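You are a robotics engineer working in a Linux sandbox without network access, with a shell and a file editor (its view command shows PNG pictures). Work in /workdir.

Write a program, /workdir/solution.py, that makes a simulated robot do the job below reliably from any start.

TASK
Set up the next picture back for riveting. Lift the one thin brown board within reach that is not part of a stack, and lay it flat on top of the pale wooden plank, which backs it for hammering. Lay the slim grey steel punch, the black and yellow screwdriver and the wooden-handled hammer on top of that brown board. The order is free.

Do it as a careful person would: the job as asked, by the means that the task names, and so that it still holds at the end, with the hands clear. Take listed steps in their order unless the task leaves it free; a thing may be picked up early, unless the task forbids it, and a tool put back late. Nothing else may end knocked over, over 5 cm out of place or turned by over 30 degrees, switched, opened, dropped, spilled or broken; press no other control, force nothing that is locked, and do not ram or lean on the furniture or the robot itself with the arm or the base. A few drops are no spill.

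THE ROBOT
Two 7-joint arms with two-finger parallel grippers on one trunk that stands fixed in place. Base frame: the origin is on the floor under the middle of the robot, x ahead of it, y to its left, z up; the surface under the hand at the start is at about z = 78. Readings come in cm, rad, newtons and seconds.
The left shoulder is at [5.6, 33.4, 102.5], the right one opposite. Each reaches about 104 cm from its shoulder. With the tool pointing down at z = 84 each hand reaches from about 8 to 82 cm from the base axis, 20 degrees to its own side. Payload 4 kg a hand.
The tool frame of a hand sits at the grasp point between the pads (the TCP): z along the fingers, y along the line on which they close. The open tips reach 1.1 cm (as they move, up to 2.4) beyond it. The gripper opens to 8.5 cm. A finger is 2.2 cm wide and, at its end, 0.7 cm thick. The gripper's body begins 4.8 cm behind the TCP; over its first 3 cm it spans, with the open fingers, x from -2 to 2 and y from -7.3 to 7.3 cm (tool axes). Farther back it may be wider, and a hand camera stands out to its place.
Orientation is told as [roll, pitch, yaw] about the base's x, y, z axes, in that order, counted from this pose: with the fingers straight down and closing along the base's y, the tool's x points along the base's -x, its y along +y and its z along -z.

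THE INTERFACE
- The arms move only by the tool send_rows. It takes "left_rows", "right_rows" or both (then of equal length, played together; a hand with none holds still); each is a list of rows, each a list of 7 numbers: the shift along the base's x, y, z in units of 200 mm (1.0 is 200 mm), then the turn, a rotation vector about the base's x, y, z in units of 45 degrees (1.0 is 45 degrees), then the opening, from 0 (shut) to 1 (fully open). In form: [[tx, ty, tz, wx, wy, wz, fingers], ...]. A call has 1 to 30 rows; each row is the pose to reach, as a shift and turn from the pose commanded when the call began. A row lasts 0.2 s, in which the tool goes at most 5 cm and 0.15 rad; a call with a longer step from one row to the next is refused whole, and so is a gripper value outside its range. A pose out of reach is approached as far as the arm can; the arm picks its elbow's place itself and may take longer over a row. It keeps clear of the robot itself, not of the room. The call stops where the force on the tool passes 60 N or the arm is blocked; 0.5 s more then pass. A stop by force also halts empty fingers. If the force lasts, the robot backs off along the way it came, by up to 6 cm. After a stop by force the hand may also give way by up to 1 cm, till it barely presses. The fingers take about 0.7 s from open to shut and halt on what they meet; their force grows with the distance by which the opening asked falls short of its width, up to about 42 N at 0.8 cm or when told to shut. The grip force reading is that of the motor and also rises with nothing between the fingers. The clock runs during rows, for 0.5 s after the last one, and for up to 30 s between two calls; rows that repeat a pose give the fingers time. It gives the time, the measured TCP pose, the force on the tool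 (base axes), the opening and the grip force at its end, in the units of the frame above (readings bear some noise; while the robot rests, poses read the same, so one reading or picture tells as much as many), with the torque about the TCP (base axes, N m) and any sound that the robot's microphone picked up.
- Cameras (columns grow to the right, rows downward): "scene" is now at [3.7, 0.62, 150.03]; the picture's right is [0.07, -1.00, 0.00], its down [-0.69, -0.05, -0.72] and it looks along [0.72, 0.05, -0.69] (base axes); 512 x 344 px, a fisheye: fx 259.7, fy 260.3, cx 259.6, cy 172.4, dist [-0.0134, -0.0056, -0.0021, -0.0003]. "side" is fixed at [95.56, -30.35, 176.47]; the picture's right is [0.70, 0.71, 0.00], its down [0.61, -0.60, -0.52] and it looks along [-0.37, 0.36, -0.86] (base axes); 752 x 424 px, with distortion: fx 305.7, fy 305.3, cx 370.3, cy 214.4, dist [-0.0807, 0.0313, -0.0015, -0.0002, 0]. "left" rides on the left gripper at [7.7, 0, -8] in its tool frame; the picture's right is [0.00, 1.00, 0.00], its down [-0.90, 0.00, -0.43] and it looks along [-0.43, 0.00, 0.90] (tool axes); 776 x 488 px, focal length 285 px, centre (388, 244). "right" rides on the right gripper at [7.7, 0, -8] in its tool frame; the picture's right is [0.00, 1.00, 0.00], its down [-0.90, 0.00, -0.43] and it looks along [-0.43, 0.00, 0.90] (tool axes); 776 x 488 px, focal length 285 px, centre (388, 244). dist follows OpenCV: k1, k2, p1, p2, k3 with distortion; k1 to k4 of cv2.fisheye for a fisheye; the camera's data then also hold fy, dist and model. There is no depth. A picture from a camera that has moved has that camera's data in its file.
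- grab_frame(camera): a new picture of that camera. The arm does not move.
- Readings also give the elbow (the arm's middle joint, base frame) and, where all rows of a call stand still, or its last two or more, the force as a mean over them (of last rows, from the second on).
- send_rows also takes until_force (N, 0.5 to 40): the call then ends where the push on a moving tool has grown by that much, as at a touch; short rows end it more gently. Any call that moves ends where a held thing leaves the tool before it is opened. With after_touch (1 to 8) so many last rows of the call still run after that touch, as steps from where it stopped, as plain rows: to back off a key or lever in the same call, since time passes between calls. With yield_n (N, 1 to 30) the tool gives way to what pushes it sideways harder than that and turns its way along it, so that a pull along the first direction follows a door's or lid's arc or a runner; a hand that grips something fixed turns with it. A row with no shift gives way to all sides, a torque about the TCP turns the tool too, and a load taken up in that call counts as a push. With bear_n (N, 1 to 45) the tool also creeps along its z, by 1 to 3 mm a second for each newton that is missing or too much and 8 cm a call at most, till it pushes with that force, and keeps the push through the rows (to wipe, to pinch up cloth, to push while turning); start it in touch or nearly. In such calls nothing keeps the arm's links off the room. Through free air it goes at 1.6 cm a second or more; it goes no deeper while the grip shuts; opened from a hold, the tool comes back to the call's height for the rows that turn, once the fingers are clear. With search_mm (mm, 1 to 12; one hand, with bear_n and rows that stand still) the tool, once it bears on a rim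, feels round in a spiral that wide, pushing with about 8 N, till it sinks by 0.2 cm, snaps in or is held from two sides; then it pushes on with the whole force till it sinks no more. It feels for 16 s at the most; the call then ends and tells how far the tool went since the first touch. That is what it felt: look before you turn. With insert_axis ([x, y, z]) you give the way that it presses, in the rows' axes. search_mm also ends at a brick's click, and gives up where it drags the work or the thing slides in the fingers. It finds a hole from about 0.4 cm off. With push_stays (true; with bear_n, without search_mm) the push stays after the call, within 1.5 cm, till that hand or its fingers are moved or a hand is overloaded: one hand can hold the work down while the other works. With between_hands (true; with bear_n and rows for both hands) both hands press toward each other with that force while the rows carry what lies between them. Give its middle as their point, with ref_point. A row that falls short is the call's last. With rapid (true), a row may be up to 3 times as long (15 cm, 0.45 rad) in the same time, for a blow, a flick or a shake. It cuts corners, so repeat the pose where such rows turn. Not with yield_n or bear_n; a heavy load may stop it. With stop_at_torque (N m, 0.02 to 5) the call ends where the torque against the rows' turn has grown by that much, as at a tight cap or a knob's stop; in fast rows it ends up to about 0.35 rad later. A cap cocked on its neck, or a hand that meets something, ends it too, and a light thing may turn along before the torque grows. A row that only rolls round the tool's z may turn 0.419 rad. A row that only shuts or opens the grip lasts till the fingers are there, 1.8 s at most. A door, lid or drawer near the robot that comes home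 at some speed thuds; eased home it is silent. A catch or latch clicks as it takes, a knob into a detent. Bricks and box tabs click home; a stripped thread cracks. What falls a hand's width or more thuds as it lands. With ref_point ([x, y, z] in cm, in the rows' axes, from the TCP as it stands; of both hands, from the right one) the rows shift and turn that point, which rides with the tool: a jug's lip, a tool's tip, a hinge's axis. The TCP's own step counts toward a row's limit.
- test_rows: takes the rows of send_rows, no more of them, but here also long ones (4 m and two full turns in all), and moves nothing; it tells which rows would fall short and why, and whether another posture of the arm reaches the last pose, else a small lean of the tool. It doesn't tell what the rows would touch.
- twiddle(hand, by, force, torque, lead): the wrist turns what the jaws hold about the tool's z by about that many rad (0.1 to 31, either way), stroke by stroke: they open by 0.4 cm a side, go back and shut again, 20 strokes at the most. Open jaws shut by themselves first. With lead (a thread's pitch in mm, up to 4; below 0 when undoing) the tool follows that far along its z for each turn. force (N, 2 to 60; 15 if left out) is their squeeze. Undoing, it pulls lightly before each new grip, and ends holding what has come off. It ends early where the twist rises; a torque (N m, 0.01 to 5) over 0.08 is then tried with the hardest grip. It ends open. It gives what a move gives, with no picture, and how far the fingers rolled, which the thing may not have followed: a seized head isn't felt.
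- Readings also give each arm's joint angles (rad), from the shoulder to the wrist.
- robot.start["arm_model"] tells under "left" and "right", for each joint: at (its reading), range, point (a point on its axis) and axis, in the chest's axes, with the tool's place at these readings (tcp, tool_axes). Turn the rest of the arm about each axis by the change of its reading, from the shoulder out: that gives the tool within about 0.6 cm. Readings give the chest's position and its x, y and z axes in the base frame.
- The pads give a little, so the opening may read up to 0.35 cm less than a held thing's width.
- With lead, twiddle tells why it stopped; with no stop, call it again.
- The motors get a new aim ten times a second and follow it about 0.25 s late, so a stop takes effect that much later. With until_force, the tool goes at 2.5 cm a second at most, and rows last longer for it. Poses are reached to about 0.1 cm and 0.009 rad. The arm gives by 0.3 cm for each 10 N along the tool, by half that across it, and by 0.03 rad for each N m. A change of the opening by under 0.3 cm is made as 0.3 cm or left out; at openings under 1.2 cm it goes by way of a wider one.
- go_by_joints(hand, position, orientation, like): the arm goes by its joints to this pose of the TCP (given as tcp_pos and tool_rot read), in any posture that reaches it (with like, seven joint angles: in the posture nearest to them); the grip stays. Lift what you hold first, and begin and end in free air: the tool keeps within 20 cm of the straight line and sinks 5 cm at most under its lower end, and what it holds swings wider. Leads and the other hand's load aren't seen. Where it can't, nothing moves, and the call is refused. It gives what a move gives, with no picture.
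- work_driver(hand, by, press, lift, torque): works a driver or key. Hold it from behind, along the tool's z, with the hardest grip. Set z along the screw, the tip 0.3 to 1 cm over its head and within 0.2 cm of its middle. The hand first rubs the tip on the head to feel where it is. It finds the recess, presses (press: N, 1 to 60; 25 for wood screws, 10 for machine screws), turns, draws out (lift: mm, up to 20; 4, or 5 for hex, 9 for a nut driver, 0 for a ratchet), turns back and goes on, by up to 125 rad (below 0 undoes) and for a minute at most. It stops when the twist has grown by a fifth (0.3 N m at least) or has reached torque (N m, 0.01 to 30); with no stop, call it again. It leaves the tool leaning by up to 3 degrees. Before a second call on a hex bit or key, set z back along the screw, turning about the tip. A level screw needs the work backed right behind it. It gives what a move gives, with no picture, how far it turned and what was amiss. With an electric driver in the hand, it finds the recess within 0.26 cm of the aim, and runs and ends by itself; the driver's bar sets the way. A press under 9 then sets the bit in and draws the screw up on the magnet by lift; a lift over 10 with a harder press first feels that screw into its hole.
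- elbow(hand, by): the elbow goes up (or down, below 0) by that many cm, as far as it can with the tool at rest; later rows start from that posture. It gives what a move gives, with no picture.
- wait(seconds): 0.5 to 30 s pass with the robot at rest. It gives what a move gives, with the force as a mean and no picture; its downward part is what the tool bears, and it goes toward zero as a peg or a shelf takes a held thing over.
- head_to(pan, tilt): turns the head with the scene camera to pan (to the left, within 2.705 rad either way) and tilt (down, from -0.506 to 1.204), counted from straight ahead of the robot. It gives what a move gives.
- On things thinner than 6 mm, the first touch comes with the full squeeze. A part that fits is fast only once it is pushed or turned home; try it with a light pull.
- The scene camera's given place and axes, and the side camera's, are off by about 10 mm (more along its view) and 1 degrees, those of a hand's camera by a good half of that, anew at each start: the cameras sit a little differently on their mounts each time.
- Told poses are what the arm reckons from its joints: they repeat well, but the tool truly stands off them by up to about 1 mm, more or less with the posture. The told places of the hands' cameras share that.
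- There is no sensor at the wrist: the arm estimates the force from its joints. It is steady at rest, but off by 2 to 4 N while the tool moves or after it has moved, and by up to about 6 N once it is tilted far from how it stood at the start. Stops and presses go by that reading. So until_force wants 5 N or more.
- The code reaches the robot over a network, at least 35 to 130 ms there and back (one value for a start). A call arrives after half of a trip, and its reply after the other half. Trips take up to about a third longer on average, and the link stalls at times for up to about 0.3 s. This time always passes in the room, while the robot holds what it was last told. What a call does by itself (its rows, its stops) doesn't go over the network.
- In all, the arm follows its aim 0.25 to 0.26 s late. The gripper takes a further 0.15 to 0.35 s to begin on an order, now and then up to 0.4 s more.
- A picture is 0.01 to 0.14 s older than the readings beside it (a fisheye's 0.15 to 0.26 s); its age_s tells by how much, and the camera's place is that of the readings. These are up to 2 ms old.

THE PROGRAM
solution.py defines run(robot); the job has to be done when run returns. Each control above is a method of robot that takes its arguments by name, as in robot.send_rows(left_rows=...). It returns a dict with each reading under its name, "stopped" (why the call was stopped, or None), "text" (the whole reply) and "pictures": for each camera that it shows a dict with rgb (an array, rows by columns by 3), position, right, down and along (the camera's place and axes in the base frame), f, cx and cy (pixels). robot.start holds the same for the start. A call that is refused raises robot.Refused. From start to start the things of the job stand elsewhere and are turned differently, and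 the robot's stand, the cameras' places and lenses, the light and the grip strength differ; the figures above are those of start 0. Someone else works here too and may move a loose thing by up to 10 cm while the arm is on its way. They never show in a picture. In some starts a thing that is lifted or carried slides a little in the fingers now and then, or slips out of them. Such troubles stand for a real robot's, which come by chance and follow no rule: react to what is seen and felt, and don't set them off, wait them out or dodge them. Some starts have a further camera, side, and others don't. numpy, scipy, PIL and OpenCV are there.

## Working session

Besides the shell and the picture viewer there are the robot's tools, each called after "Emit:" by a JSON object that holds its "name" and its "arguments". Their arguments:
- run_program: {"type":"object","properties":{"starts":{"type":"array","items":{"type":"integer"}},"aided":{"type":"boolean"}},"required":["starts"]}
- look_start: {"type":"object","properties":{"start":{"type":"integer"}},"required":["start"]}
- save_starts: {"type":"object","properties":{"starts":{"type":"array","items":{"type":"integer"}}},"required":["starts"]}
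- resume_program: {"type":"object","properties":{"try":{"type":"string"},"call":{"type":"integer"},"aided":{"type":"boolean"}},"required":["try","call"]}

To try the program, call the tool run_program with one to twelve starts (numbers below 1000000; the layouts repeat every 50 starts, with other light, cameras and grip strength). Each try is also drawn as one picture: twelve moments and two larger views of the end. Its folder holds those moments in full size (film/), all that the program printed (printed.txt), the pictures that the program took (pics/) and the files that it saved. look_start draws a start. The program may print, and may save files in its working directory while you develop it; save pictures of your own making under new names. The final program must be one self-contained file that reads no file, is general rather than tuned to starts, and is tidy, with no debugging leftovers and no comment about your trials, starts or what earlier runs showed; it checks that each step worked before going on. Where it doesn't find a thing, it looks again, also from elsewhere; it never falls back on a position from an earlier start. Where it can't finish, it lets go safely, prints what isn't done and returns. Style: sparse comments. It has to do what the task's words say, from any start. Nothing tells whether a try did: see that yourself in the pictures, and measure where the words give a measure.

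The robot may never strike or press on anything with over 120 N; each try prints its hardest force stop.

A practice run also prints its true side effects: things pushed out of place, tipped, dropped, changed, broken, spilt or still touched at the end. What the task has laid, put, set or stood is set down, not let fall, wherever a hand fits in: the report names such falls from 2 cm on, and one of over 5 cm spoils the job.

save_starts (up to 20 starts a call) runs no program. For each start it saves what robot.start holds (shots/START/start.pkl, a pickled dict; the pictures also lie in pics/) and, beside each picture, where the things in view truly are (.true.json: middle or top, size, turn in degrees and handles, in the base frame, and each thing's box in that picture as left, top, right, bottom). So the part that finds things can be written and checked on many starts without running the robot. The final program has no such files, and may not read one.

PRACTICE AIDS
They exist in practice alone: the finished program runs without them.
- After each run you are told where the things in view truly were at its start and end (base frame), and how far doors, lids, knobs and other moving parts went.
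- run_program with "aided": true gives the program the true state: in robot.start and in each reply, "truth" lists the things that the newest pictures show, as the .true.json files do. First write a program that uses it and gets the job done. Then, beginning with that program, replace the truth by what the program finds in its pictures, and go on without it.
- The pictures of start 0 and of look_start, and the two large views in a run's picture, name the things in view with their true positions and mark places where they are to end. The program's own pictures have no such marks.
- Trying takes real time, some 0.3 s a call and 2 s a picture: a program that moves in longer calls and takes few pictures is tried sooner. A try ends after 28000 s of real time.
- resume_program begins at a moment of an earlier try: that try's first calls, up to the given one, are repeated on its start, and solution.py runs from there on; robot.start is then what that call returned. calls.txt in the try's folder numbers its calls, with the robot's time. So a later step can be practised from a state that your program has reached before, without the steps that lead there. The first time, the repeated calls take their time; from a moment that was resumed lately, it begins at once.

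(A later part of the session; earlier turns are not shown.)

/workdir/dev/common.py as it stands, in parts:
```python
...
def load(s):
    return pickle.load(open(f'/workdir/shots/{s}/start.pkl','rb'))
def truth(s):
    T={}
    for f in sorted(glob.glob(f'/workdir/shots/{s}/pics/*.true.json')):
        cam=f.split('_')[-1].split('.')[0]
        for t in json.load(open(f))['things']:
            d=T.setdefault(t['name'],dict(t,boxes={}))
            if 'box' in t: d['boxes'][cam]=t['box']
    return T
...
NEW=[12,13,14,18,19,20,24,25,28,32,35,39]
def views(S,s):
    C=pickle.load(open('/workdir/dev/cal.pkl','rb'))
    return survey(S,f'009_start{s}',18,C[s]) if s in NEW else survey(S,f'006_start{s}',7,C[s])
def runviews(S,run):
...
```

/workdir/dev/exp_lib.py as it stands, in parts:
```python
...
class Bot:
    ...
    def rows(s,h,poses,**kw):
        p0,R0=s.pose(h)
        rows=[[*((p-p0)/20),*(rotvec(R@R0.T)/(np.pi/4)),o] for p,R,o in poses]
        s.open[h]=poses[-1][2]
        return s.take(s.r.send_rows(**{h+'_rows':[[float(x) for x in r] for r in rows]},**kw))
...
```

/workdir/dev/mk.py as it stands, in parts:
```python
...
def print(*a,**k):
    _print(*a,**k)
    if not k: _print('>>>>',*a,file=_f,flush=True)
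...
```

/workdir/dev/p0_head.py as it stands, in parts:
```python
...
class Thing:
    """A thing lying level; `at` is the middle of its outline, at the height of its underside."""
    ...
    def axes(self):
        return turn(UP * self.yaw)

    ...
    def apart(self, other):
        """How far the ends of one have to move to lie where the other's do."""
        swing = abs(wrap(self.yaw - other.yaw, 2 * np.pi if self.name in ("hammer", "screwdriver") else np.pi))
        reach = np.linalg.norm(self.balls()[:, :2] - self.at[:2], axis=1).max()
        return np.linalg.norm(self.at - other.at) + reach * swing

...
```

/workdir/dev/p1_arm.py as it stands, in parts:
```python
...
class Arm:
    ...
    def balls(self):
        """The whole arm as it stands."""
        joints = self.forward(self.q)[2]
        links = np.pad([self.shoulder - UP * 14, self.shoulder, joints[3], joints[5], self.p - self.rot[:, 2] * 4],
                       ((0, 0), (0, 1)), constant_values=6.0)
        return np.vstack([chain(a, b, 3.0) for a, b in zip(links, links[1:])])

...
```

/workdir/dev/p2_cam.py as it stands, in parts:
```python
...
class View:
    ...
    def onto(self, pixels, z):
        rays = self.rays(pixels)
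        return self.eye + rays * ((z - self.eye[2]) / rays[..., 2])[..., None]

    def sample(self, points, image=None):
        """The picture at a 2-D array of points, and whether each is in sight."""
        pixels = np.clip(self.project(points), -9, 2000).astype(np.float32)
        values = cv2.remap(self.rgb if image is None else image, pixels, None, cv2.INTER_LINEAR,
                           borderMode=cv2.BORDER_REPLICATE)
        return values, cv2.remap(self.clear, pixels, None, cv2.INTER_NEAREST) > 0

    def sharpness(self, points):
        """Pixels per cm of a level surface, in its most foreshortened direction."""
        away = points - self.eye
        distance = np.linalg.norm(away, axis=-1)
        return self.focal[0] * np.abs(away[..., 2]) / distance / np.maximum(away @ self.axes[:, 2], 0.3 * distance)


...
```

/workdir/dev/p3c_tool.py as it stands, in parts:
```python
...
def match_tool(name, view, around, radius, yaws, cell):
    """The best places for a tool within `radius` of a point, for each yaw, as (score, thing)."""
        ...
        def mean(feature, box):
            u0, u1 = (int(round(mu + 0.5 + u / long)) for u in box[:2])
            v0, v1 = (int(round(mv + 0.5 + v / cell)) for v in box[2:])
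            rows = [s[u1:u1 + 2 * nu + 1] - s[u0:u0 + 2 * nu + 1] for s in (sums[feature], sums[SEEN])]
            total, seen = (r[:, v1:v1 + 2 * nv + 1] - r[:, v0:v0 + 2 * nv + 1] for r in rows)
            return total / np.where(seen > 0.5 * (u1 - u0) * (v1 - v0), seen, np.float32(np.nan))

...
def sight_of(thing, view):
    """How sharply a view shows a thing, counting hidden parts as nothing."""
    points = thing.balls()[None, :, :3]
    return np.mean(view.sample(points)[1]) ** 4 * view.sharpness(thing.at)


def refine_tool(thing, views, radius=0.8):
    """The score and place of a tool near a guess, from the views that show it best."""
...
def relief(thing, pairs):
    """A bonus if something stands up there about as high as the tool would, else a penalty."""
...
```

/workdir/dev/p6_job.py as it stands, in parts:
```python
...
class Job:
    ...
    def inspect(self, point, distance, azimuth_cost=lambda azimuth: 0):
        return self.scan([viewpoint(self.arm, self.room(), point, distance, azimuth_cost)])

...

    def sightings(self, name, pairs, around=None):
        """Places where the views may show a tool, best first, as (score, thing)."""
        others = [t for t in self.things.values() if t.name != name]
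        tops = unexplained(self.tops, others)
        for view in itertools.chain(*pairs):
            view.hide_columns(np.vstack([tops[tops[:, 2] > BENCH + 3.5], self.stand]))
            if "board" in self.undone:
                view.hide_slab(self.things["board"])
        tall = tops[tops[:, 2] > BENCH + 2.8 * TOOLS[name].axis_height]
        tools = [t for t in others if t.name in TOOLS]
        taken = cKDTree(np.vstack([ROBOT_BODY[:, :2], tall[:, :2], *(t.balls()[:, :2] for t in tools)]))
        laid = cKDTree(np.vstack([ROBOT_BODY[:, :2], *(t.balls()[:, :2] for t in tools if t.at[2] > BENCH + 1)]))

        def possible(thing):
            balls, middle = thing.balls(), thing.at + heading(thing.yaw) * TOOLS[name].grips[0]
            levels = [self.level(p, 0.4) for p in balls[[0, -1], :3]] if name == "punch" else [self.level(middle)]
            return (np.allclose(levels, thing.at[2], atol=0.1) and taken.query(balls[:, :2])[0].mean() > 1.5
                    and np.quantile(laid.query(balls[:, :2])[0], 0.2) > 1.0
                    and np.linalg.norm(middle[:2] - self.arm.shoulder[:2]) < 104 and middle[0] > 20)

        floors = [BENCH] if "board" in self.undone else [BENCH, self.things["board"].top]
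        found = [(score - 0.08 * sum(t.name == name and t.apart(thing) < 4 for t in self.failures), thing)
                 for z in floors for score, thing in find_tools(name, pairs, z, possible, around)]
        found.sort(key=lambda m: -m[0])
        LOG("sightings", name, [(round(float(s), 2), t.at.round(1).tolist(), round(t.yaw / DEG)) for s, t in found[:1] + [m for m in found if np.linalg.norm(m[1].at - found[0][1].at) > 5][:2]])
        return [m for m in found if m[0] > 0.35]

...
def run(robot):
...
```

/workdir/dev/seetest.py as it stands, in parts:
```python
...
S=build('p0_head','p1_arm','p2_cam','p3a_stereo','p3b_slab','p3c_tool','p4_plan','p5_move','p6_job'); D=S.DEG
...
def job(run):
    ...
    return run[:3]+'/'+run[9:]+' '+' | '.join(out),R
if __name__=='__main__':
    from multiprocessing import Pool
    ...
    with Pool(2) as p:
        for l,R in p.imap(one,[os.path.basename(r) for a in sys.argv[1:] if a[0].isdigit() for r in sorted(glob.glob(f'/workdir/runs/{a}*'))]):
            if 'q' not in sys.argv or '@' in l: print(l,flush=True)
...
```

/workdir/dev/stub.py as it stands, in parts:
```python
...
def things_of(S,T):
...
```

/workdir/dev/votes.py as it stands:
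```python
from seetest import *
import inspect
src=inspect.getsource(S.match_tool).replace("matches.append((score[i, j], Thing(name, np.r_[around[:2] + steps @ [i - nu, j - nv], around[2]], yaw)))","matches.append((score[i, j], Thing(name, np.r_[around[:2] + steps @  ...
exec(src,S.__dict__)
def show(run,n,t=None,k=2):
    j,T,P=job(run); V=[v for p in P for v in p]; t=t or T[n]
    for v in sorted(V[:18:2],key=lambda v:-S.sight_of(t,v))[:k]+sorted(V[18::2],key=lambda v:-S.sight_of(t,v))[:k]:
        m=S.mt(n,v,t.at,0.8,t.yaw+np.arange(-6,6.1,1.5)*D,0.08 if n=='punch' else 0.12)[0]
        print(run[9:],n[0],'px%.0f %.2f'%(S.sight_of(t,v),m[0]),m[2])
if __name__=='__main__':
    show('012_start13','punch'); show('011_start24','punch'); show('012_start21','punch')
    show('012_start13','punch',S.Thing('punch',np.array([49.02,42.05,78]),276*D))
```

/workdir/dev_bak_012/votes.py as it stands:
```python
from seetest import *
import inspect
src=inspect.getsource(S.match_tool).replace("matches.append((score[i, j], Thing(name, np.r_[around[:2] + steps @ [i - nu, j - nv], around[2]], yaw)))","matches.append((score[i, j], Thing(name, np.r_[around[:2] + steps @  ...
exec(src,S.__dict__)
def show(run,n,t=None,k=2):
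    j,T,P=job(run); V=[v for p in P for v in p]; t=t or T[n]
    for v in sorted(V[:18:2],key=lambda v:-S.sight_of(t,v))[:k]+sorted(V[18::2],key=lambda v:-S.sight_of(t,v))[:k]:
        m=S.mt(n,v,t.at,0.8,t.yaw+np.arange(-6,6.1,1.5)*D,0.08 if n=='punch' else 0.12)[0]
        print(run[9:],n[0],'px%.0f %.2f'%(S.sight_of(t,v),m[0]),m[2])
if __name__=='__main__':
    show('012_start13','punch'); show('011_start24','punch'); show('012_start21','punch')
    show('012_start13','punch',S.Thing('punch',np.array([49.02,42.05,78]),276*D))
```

```bash
cd /workdir/dev; cat common.py; cat > /tmp/c24.py <<'E'
import sys; sys.path.insert(0,'/workdir/dev')
from votes import *
def crop(v,t,L=8,W=3.5,cell=0.04):
    u,w=np.meshgrid(np.arange(-L,L,cell),np.arange(-W,W,cell))
    pts=t.at+np.stack([u,w,np.full(u.shape,0.5)],-1)@t.axes.T
    c,ok=v.sample(pts); c=c.copy(); c[~ok]//=2; return c
j,T,P=job('018_start24'); t=T['punch']
V=[v for p in P for v in p]
Q=sorted(range(len(V)),key=lambda i:-S.sight_of(t,V[i]))
seen=[];rows=[]
for i in Q:
    if any(np.linalg.norm(V[i].eye-e)<2 for e in seen): continue
    seen.append(V[i].eye); v=V[i]
    m=S.mt('punch',v,t.at,0.3,t.yaw+np.arange(-3,3.1,1.5)*D,0.08)[0]
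    print(i,v.eye.round(),'px%.1f %.2f'%(S.sight_of(t,v),m[0]),m[2].round(2))
    rows.append(crop(v,t))
    if len(rows)==12: break
cv2.imwrite('/tmp/crops.png',np.vstack([np.hstack(rows[i:i+3]) for i in range(0,12,3)])[...,::-1])
E
python /tmp/c24.py
```

```text
import pickle, json, glob, numpy as np
def load(s):
    return pickle.load(open(f'/workdir/shots/{s}/start.pkl','rb'))
def truth(s):
    T={}
    for f in sorted(glob.glob(f'/workdir/shots/{s}/pics/*.true.json')):
        cam=f.split('_')[-1].split('.')[0]
        for t in json.load(open(f))['things']:
            d=T.setdefault(t['name'],dict(t,boxes={}))
            if 'box' in t: d['boxes'][cam]=t['box']
    return T
import cv2, types, os
def pic(path):
    j=json.load(open(path[:-4]+'.json')); j['rgb']=cv2.imread(path)[...,::-1].copy(); return j
def fake_arm(S,j,gap=8.53):
    ax=np.column_stack([j['right'],j['down'],j['along']])
    a=np.radians(25.5); C=np.array([[0,1,0],[-np.cos(a),0,-np.sin(a)],[-np.sin(a),0,np.cos(a)]]).T
    R=ax@C.T; p=np.array(j['position'])-R@np.array([7.75,0,-8.0])
    return types.SimpleNamespace(at=(p,R),gap=gap)
def build(*parts):
    src=''.join(open(f'/workdir/dev/{p}.py').read() for p in parts)
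    m=types.ModuleType('S'); m.LOG=lambda *a:None; import sys; sys.modules['S']=m
    open('/tmp/S_%d.py'%os.getpid(),'w').write(src)
    exec(compile(src,'/tmp/S_%d.py'%os.getpid(),'exec'),m.__dict__); return m
def survey(S,run,n=7,mount=np.zeros(6)):
    fs=sorted(f for f in glob.glob(f'/workdir/runs/{run}/pics/*_right.png') if '/000_' not in f)[:n]
    return [S.View(j,mount,fake_arm(S,j)) for j in map(pic,fs)]
np.set_printoptions(precision=2,suppress=True,linewidth=170)
NEW=[12,13,14,18,19,20,24,25,28,32,35,39]
def views(S,s):
    C=pickle.load(open('/workdir/dev/cal.pkl','rb'))
    return survey(S,f'009_start{s}',18,C[s]) if s in NEW else survey(S,f'006_start{s}',7,C[s])
def runviews(S,run):
    import re
    m=re.search(r'mount \[(.*?)\]',open(f'/workdir/runs/{run}/log.txt').read()); mount=np.array(m.group(1).split(),float)/[1,1,1,57,57,57]
    fs=sorted((f for f in glob.glob(f'/workdir/runs/{run}/pics/*_right.png') if '/000_' not in f),key=lambda f:int(os.path.basename(f).split('_')[0]))
    V=[S.View(j,mount,fake_arm(S,j)) for j in map(pic,fs)]
    for v,f in zip(V,fs): v.name=os.path.basename(f)
    pairs=[(a,b) for a,b in zip(V,V[1:]) if abs(np.linalg.norm(a.eye-b.eye)-7)<0.3 and np.abs(a.axes-b.axes).max()<0.03]
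    return V,pairs
54 [ 42. -20. 103.] px11.6 0.34 [ 0.86  0.5   0.84  0.55  0.7   0.72 -0.11  0.6   0.46  0.22]
194 [ 48. -17. 103.] px11.5 0.05 [ 0.61  0.72  0.67  0.68  0.64  0.01 -0.71  0.7   0.02  0.47]
55 [ 47. -25. 103.] px11.5 0.14 [ 0.75  0.68  0.68  0.7   0.64  0.37 -0.53  0.63  0.1   0.21]
242 [ 42. -28. 113.] px7.5 0.19 [ 0.81  0.48  0.75  0.47  0.68  0.63 -0.21  0.55 -0.05 -0.26]
315 [ 36. -24. 113.] px7.4 0.15 [ 0.84  0.38  0.8   0.4   0.74  0.72 -0.44  0.59  0.33 -0.38]
213 [ 40. -28. 117.] px7.3 0.22 [ 0.83  0.59  0.79  0.48  0.71  0.67 -0.28  0.58  0.31 -0.3 ]
151 [ 52. -19. 117.] px7.3 -0.01 [ 0.25  0.68  0.65  0.54  0.61 -0.09 -0.59  0.69 -0.5   0.18]
298 [ 58. -15. 117.] px7.0 -0.02 [-0.56  0.8   0.54  0.83  0.13 -0.44  0.34  0.71 -0.48  0.29]
178 [ 42.  -7. 117.] px6.9 0.08 [ 0.84  0.51  0.83  0.11  0.62  0.48 -0.24  0.57 -0.31 -0.42]
288 [ 36. -33. 117.] px6.8 0.17 [ 0.85  0.51  0.78  0.54  0.69  0.71 -0.45  0.55  0.54 -0.37]
143 [ 43.  -0. 117.] px6.5 0.10 [ 0.86  0.55  0.82  0.26  0.64  0.49 -0.42  0.57  0.25 -0.5 ]
353 [ 43.   2. 114.] px6.3 0.28 [ 0.86  0.63  0.84  0.47  0.65  0.6  -0.14  0.69 -0.08  0.08]
```

View /tmp/crops.png

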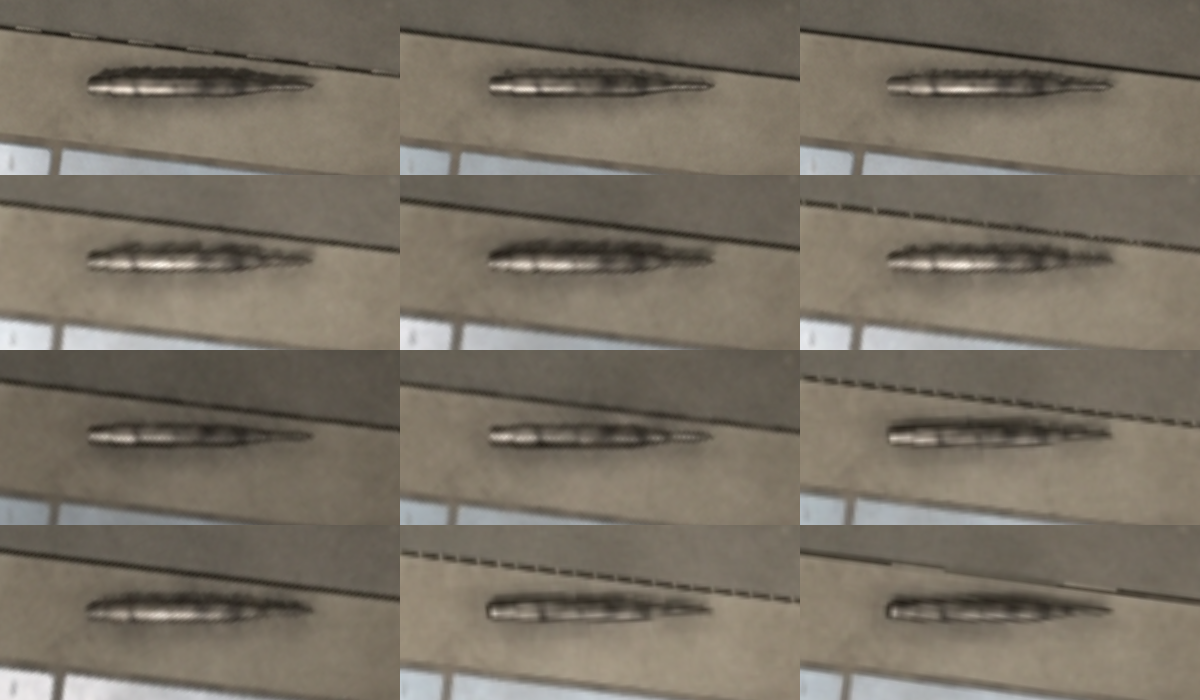

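```bash
cd /workdir/dev; ls /workdir/runs | sed 's/_start.*//' | uniq -c | tr '\n' ' '; echo; ls /workdir/runs/018_start25; head -30 /workdir/runs/018_start25/calls.txt | cut -c1-150; cat stub.py; python -c "import sklearn" ; python -c "import torch"; python -c "import numba"; ls /workdir/runs/018_start25/pics | grep png | tr '\n' ' '
```

```text
      1 003       1 004       1 005      12 006       2 007       4 008      12 009       2 010       6 011       8 012       1 013       1 014       1 015       8 016       8 017      10 018 
calls.txt
film
film.png
log.txt
pics
printed.txt
solution.py
1 1.3 s head_to
2 5.6 s send_rows
3 6.4 s send_rows
4 8.9 s send_rows
5 10.0 s wait
6 10.2 s grab_frame
7 11.4 s send_rows
8 12.6 s wait
9 12.7 s grab_frame
10 14.8 s send_rows
11 16.6 s go_by_joints
12 17.5 s send_rows
13 18.6 s wait
14 18.8 s grab_frame
15 20.1 s send_rows
16 21.2 s wait
17 21.3 s grab_frame
18 23.8 s send_rows
19 25.1 s wait
20 25.2 s grab_frame
21 26.5 s send_rows
22 27.6 s wait
23 27.8 s grab_frame
24 29.9 s send_rows
25 31.5 s go_by_joints
26 32.4 s send_rows
27 33.5 s wait
28 33.6 s grab_frame
29 34.9 s send_rows
30 36.1 s wait
import numpy as np
def things_of(S,T):
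    D=S.DEG; out={}
    for n,k in (('work board','board'),('scrap plank','plank'),('hammer','hammer'),('screwdriver','screwdriver'),('nail punch','punch')):
        if n in T:
            t=T[n]; c=np.array(t['centre'],float); c[2]=c[2]-t['size'][2]/2 if k=='board' else 78.0
            yaw=t['yaw']*D
            if k=='board': yaw=np.pi/2+S.wrap(yaw-np.pi/2,np.pi)
            out[k]=S.Thing(k,c,yaw)
    return out
def box(c,l,w,h,yaw=0):
    g=np.array([(x,y,z) for x in np.arange(-l/2+.5,l/2) for y in np.arange(-w/2+.5,w/2) for z in np.arange(h-.5,0,-1)])
    R=np.array([[np.cos(yaw),-np.sin(yaw),0],[np.sin(yaw),np.cos(yaw),0],[0,0,1]])
    return np.column_stack([g@R.T+[c[0],c[1],78],np.full(len(g),.5)])
def clutter(b):
    o=b[:2]-[72,23]; tub=box(b,12,12,9.3); tub=tub[np.hypot(*(tub[:,:2]-b[:2]).T)<5.6]
    return [tub,box(o+[88,-42],19,19,6.5,0.75),box(o+[64,59],14.4,11,1.6),box(o+[77,-70],35,30,14),box(o+[39,80],3.5,18.5,1.7)]
000_left.png 000_right.png 000_scene.png 000_side.png 007_right.png 011_right.png 017_right.png 020_right.png 024_right.png 027_right.png 033_right.png 037_right.png 043_right.png 046_right.png 050_right.png 053_right.png 059_right.png 063_right.png 066_right.png 070_right.png 074_right.png 077_right.png 081_right.png 084_right.png 089_right.png 113_scene.png 116_scene.png 123_scene.png 125_right.png 139_right.png 142_right.png 145_right.png 149_right.png 156_right.png 179_right.png 183_right.png 187_right.png 205_right.png 208_right.png 215_right.png 232_right.png 235_right.png Traceback (most recent call last):
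  File "<string>", line 1, in <module>
    import sklearn
ModuleNotFoundError: No module named 'sklearn'
Traceback (most recent call last):
  File "<string>", line 1, in <module>
    import torch
ModuleNotFoundError: No module named 'torch'
Traceback (most recent call last):
  File "<string>", line 1, in <module>
    import numba
ModuleNotFoundError: No module named 'numba'
```

```bash
cd /workdir/dev; cat > pdata.py <<'E'
# collect punch candidates (true and false) from every pair of views of the runs
from seetest import *
def patch(v,t,z,L=9,W=4,cell=0.08):
    u,w=np.meshgrid(np.arange(-L,L+1e-6,cell),np.arange(-W,W+1e-6,cell),indexing='ij')
    return v.sample(np.r_[t.at[:2],z]+np.stack([u,w,np.zeros(u.shape)],-1)@t.axes.T)
def collect(run):
    j,T,P=job(run); th=T['punch']; out=[]
    log=open(f'/workdir/runs/{run}/log.txt').read() if not run.startswith('009') else ''
    if run=='018_start24': P=P[:70]
    for k in ('hammer','screwdriver'):
        if k in T: j.things[k]=T[k]
    for i,pair in enumerate(P):
        if i>=9:
            j.undone=[]; j.things.pop('board',None); j.things['board']=S.Thing('board',np.array([300.,0,200]),0)
        mid=pair[0].onto(pair[0].centre-[0,50],78)
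        found=[]
        try:
            j.undone=['board'] if i<9 else []
            orig=S.find_tools
            S.find_tools=lambda name,pairs,z,possible,around=None: orig(name,pairs,z,possible,around) if z<79 else []
            F=j.sightings_all('punch',[pair])
        finally: S.find_tools=orig
        for sc,t in F:
            if np.linalg.norm(t.at-th.at)>5 and all(np.linalg.norm(t.at-o.at)>3 for _,o in found) and sc>0.2 and len(found)<5: found.append((sc,t))
        out+=[dict(run=run,i=i,true=False,t=(t.at,t.yaw),score=sc) for sc,t in found]
        if min(S.sight_of(th,v) for v in pair)>4.0:
            sc,t=S.refine_tool(th,pair,0.25)
            out.append(dict(run=run,i=i,true=True,t=(th.at,th.yaw),score=sc+S.relief(t,[pair])))
    for d in out:
        t=S.Thing('punch',*d['t']); pair=P[d['i']]
        d['patch']=[patch(v,t,78.55) for v in pair]; d['eyes']=[(v.eye-t.at)@t.axes for v in pair]; d['px']=min(S.sight_of(t,v) for v in pair)
    pickle.dump(out,open(f'/tmp/pd/{run}.pkl','wb')); return run,len(out)
import inspect,textwrap
exec(textwrap.dedent(inspect.getsource(S.Job.sightings)).replace('def sightings','def sightings_all').replace('> 0.35','> -1'),S.__dict__); S.Job.sightings_all=S.sightings_all
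if __name__=='__main__':
    from multiprocessing import Pool
    os.makedirs('/tmp/pd',exist_ok=True); cv2.setNumThreads(1)
    with Pool(2) as p:
        for r in p.imap(collect,[os.path.basename(r) for a in sys.argv[1:] for r in sorted(glob.glob(f'/workdir/runs/{a}*'))]): print(r,end=' ',flush=True)
E
time timeout 570 python pdata.py 018 017
```

```text
('018_start13', 101) ('018_start22', 96) ('018_start24', 335) ('018_start25', 71) ('018_start26', 83) ('018_start27', 94) ('018_start28', 64) ('018_start29', 72) ('018_start30', 77) ('018_start31', 91) ('017_start11', 70) ('017_start15', 71) ('017_start16', 60) ('017_start17', 75) ('017_start22', 104) ('017_start23', 78) ('017_start24', 44) ('017_start7', 76) 
real	6m48.577s
user	12m49.816s
sys	0m4.027s
```

```bash
cd /workdir/dev; (python pdata.py 016 012 011 009 > /tmp/pdata.log 2>&1 &) ; cat > pshow.py <<'E'
from common import *
import sys
A=[d for f in sorted(glob.glob('/tmp/pd/*.pkl')) for d in pickle.load(open(f,'rb'))]
def sheet(L,f,n=6,key='score'):
    ims=[]
    for d in L:
        c,ok=d['patch'][0]; c=c.copy(); c[~ok]//=2; c=np.ascontiguousarray(c.transpose(1,0,2))
        cv2.putText(c,'%.2f %s/%s px%.0f %s'%(d[key],d['run'][9:],d['i'],d['px'],d['t'][0][:2].round().astype(int)),(2,11),0,0.38,(255,255,0),1); ims.append(np.pad(c,((0,2),(0,2),(0,0))))
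    ims+= [ims[0]*0]*(-len(ims)%n)
    cv2.imwrite(f,np.vstack([np.hstack(ims[i:i+n]) for i in range(0,len(ims),n)])[...,::-1])
if __name__=='__main__':
    F=sorted((d for d in A if not d['true']),key=lambda d:-d['score']); G=[]
    for d in F:
        if all(np.linalg.norm(d['t'][0]-g['t'][0])>2 for g in G): G.append(d)
    sheet(G[:54],'/tmp/crops.png')
E
python pshow.py
```

```text
(no output)
```

View /tmp/crops.png

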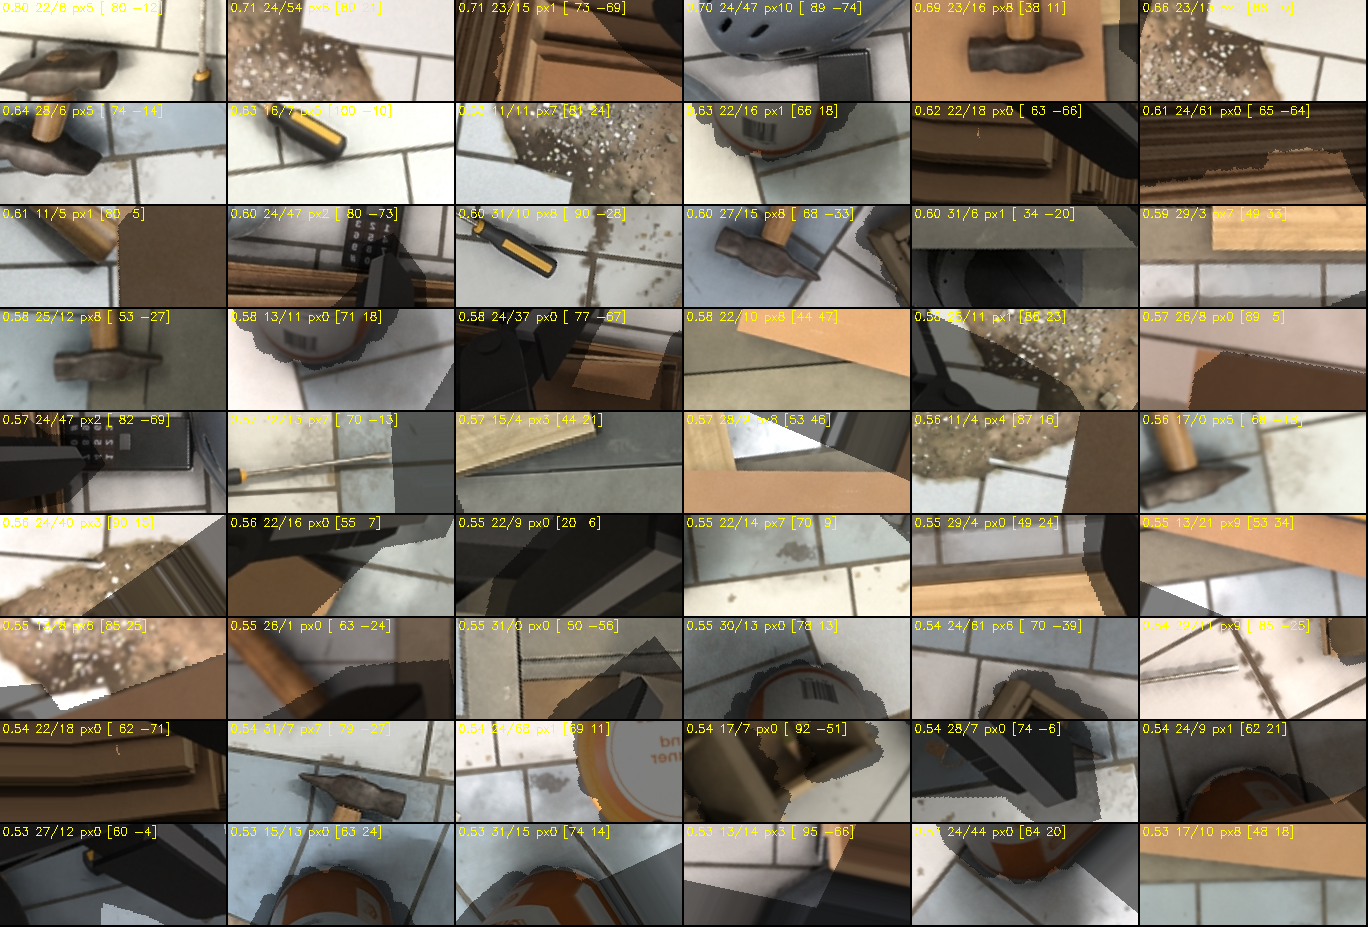

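```bash
cd /workdir/dev; sleep 560; cat /tmp/pdata.log
```

```text
('016_start10', 96) ('016_start20', 66) ('016_start24', 84) ('016_start4', 68) ('016_start6', 60) ('016_start7', 92) ('016_start8', 62) ('016_start9', 66) ('012_start1', 76) ('012_start12', 66) ('012_start13', 75) ('012_start18', 78) ('012_start20', 275) ('012_start21', 90) ('012_start3', 95) ('012_start5', 62) ('011_start0', 82) ('011_start13', 329) ('011_start14', 81) ('011_start19', 71) ('011_start2', 66) ('011_start24', 77) ('009_start12', 42) ('009_start13', 41) ('009_start14', 42) ('009_start18', 38) ('009_start19', 38) 
```

```bash
cd /workdir/dev; sleep 100; cat > /tmp/t.py <<'E'
import sys; sys.path.insert(0,'/workdir/dev')
from pshow import *
T=[d for d in A if d['true'] and d['i']<9]; print(len(T),len(A))
G={}
for d in sorted(T,key=lambda d:-d['px']): G.setdefault(d['run'],d)
L=sorted(G.values(),key=lambda d:d['score'])
sheet(L[:54],'/tmp/crops.png')
E
python /tmp/t.py
```

```text
178 4260
```

View /tmp/crops.png

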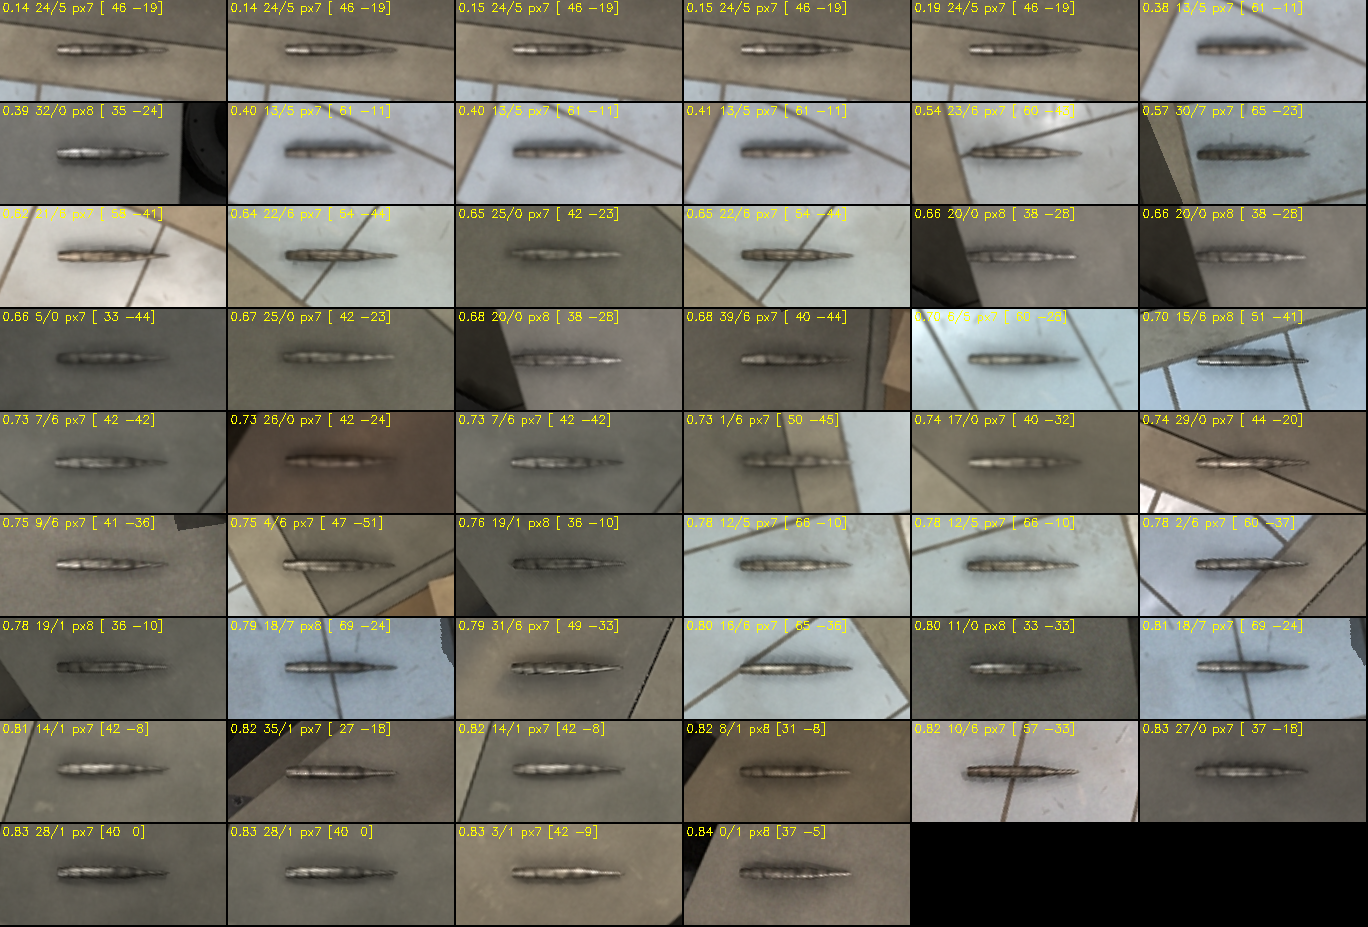

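```bash
cd /workdir/dev; cp -r /workdir/dev /workdir/dev_bak_018; cat > poses.py <<'E'
# which tool lay where in which picture
from seetest import *
def allviews(run):
    s=int(run.split('start')[1])%50
    if run[:3] in('006','009'):
        C=pickle.load(open('/workdir/dev/cal.pkl','rb'))
        if (run[:3]=='009')!=(s in NEW): return []
        return views(S,s)
    return runviews(S,run)[0]
def one(run):
    s=int(run.split('start')[1])%50; T=stub.things_of(S,truth(s)); V=allviews(run)
    if not V: return run,None
    V=V[:140]
    log=open(f'/workdir/runs/{run}/log.txt').read() if run[:3] not in('006','009') else ''
    out={}
    for n in S.TOOLS:
        H=[T[n]] if n in T else []
        for m in re.finditer(r'sightings %s \[\(([\d.]+), \[(.*?)\], (-?\d+)\)'%n,log):
            t=S.Thing(n,np.array(m.group(2).split(','),float),int(m.group(3))*D)
            if float(m.group(1))>0.64 and all(t.apart(h)>1.5 for h in H): H.append(t)
        res=[]
        for k,h in enumerate(H):
            start=k==0 and n in T
            idx=[i for i,v in enumerate(V) if v.sharpness(h.at)>3.6 and np.mean(v.sample(h.balls()[None,:,:3])[1])>0.5 and (start or i>=18)]
            sc=[S.match_tool(n,V[i],h.at,0.3,[h.yaw],0.08 if n=='punch' else 0.12)[0][0] for i in idx]
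            res.append(dict(at=h.at,yaw=h.yaw,start=start,idx=idx,sc=sc))
        out[n]=res
    return run,out
if __name__=='__main__':
    from multiprocessing import Pool
    cv2.setNumThreads(1)
    R=pickle.load(open('/workdir/dev/poses.pkl','rb')) if os.path.exists('/workdir/dev/poses.pkl') else {}
    with Pool(2) as p:
        for r,o in p.imap(one,[os.path.basename(r) for a in sys.argv[1:] for r in sorted(glob.glob(f'/workdir/runs/{a}*'))]):
            if o: R[r]=o
    pickle.dump(R,open('/workdir/dev/poses.pkl','wb')); print(len(R))
E
time python poses.py 006 009 011 012 016 017 018; python - <<'E'
import pickle,numpy as np
R=pickle.load(open('/workdir/dev/poses.pkl','rb'))
for r in ('018_start22','018_start31','012_start3'):
    for n,H in R[r].items():
        for h in H: print(r,n[0],h['at'].round(),round(h['yaw']*57.3),' '.join('%d:%d'%(i,s*10) for i,s in zip(h['idx'],h['sc'])))
E
```

```text
64
018_start22 h [92. -9. 78.] -8 8:5 9:5 10:7 11:7 12:4 14:5 15:6 16:7 17:7 21:4 22:4 23:5 24:4 25:4 26:4 27:4 28:6 29:3 30:4 31:4 32:3 34:5 35:5 36:5 37:5 38:5 39:1
018_start22 h [ 93. -10.  78.] 357 21:4 22:4 23:4 24:4 25:4 26:4 27:4 28:6 29:4 30:4 31:4 32:3 34:4 35:4 36:4 37:7 38:7 39:5
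018_start22 h [34. 26. 80.] 111 19:0 20:0 43:8 44:7
018_start22 s [ 78. -19.  78.] 175 0:3 2:4 3:3 8:6 9:6 10:7 11:7 12:5 13:5 14:7 15:6 17:5 21:7 22:7 23:0 24:0 25:0 26:0 27:0 28:0 29:0 30:0 31:0 32:0 33:0 34:0 35:0 36:0 37:0 38:0
018_start22 s [ 75. -13.  78.] 176 21:-4 22:-4 24:5 25:5 26:6 27:5 28:7 29:6 30:4 31:4 32:2 34:6 35:4 36:6 37:-3
018_start22 s [44. 25. 80.] 290 18:-1 19:0 20:0 43:7 44:7
018_start22 p [ 54. -44.  78.] 52 0:3 1:2 2:3 3:3 9:3 10:4 11:4 12:6 13:6 22:3 26:3 40:7 41:6 42:5
018_start22 p [40. 26. 80.] 111 18:-1 19:0 20:0 43:7 44:7
018_start31 h [ 67. -27.  78.] -172 8:6 9:6 10:7 11:7 12:7 13:7 14:5 15:5 21:5 22:4 29:7 30:7 31:-1 32:-2 33:-2 34:-2 35:-2 37:0 38:-1
018_start31 h [ 67. -20.  78.] 204 22:-1 29:-1 30:-1 32:7 33:7 34:7 35:7 36:5 37:0 38:0
018_start31 h [45. 26. 80.] 292 18:0 19:0 20:0 24:0 25:0 26:0 27:0 40:8 41:8
018_start31 s [ 88. -18.  78.] 113 8:7 9:7 10:5 11:4 12:3 13:3 14:7 15:7 17:3 21:7 22:7 31:1 36:0
018_start31 s [53. 26. 80.] 294 18:-2 19:0 20:0 24:7 25:7 26:7 27:7 28:6 40:-4 41:-4
018_start31 s [56. 24. 80.] 290 18:-1 19:0 20:0 24:-4 25:-4 26:-3 27:-4 40:7 41:7
018_start31 p [ 49. -33.  78.] -24 0:6 1:7 2:6 3:3 8:5 9:4 10:7 11:7 12:6 13:6 29:6 32:7 33:7 34:5 35:7 37:6 38:7 39:6
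018_start31 p [52. 24. 80.] 291 18:-2 19:0 20:0 24:-2 25:-2 26:-2 27:-2 40:7 41:7
012_start3 h [67. -9. 78.] 76 0:6 1:6 2:6 3:5 8:3 9:5 10:6 11:6 12:6 13:5 14:4 20:4 24:5 25:4 29:7 30:7 31:-2 32:-3 33:-2 34:-2 35:-2 36:-2 37:-1 38:-1 39:-1 40:-1 41:-2 42:-1 43:0 46:0
012_start3 h [ 70. -17.  78.] 80 24:0 25:0 29:-2 30:-1 31:3 32:7 33:7 34:7 35:7 36:5 37:5 38:5 39:6 40:5 41:5 42:0 43:0
012_start3 h [ 70. -17.  78.] 75 24:0 25:0 29:-1 30:-1 31:4 32:5 33:7 34:6 35:7 36:5 37:5 38:5 39:7 40:7 41:5 42:0 43:0
012_start3 h [48. 32. 80.] 82 19:0 20:0 24:0 25:0 26:0 27:0 28:0 45:7 46:7
012_start3 s [91.  0. 78.] 67 8:2 9:3 10:6 11:6 14:5 15:4 16:7 17:7 21:7 22:7 23:7 25:0 27:1 32:0 33:0
012_start3 s [59. 29. 80.] 84 19:0 20:0 24:7 25:7 26:7 27:7 28:5 45:6 46:6
012_start3 p [42. -9. 78.] 131 0:2 1:5 2:7 3:7 4:7 10:7 11:7 19:4 20:7 25:6 30:4 32:7 33:7 34:7 35:7 37:7 38:7 39:7 40:7 42:6 43:7 44:7 45:0 46:0
012_start3 p [54. 30. 80.] 84 19:0 20:0 24:0 25:0 26:0 27:0 28:0 45:7 46:7
real	0m41.362s
user	1m14.655s
sys	0m5.659s
```

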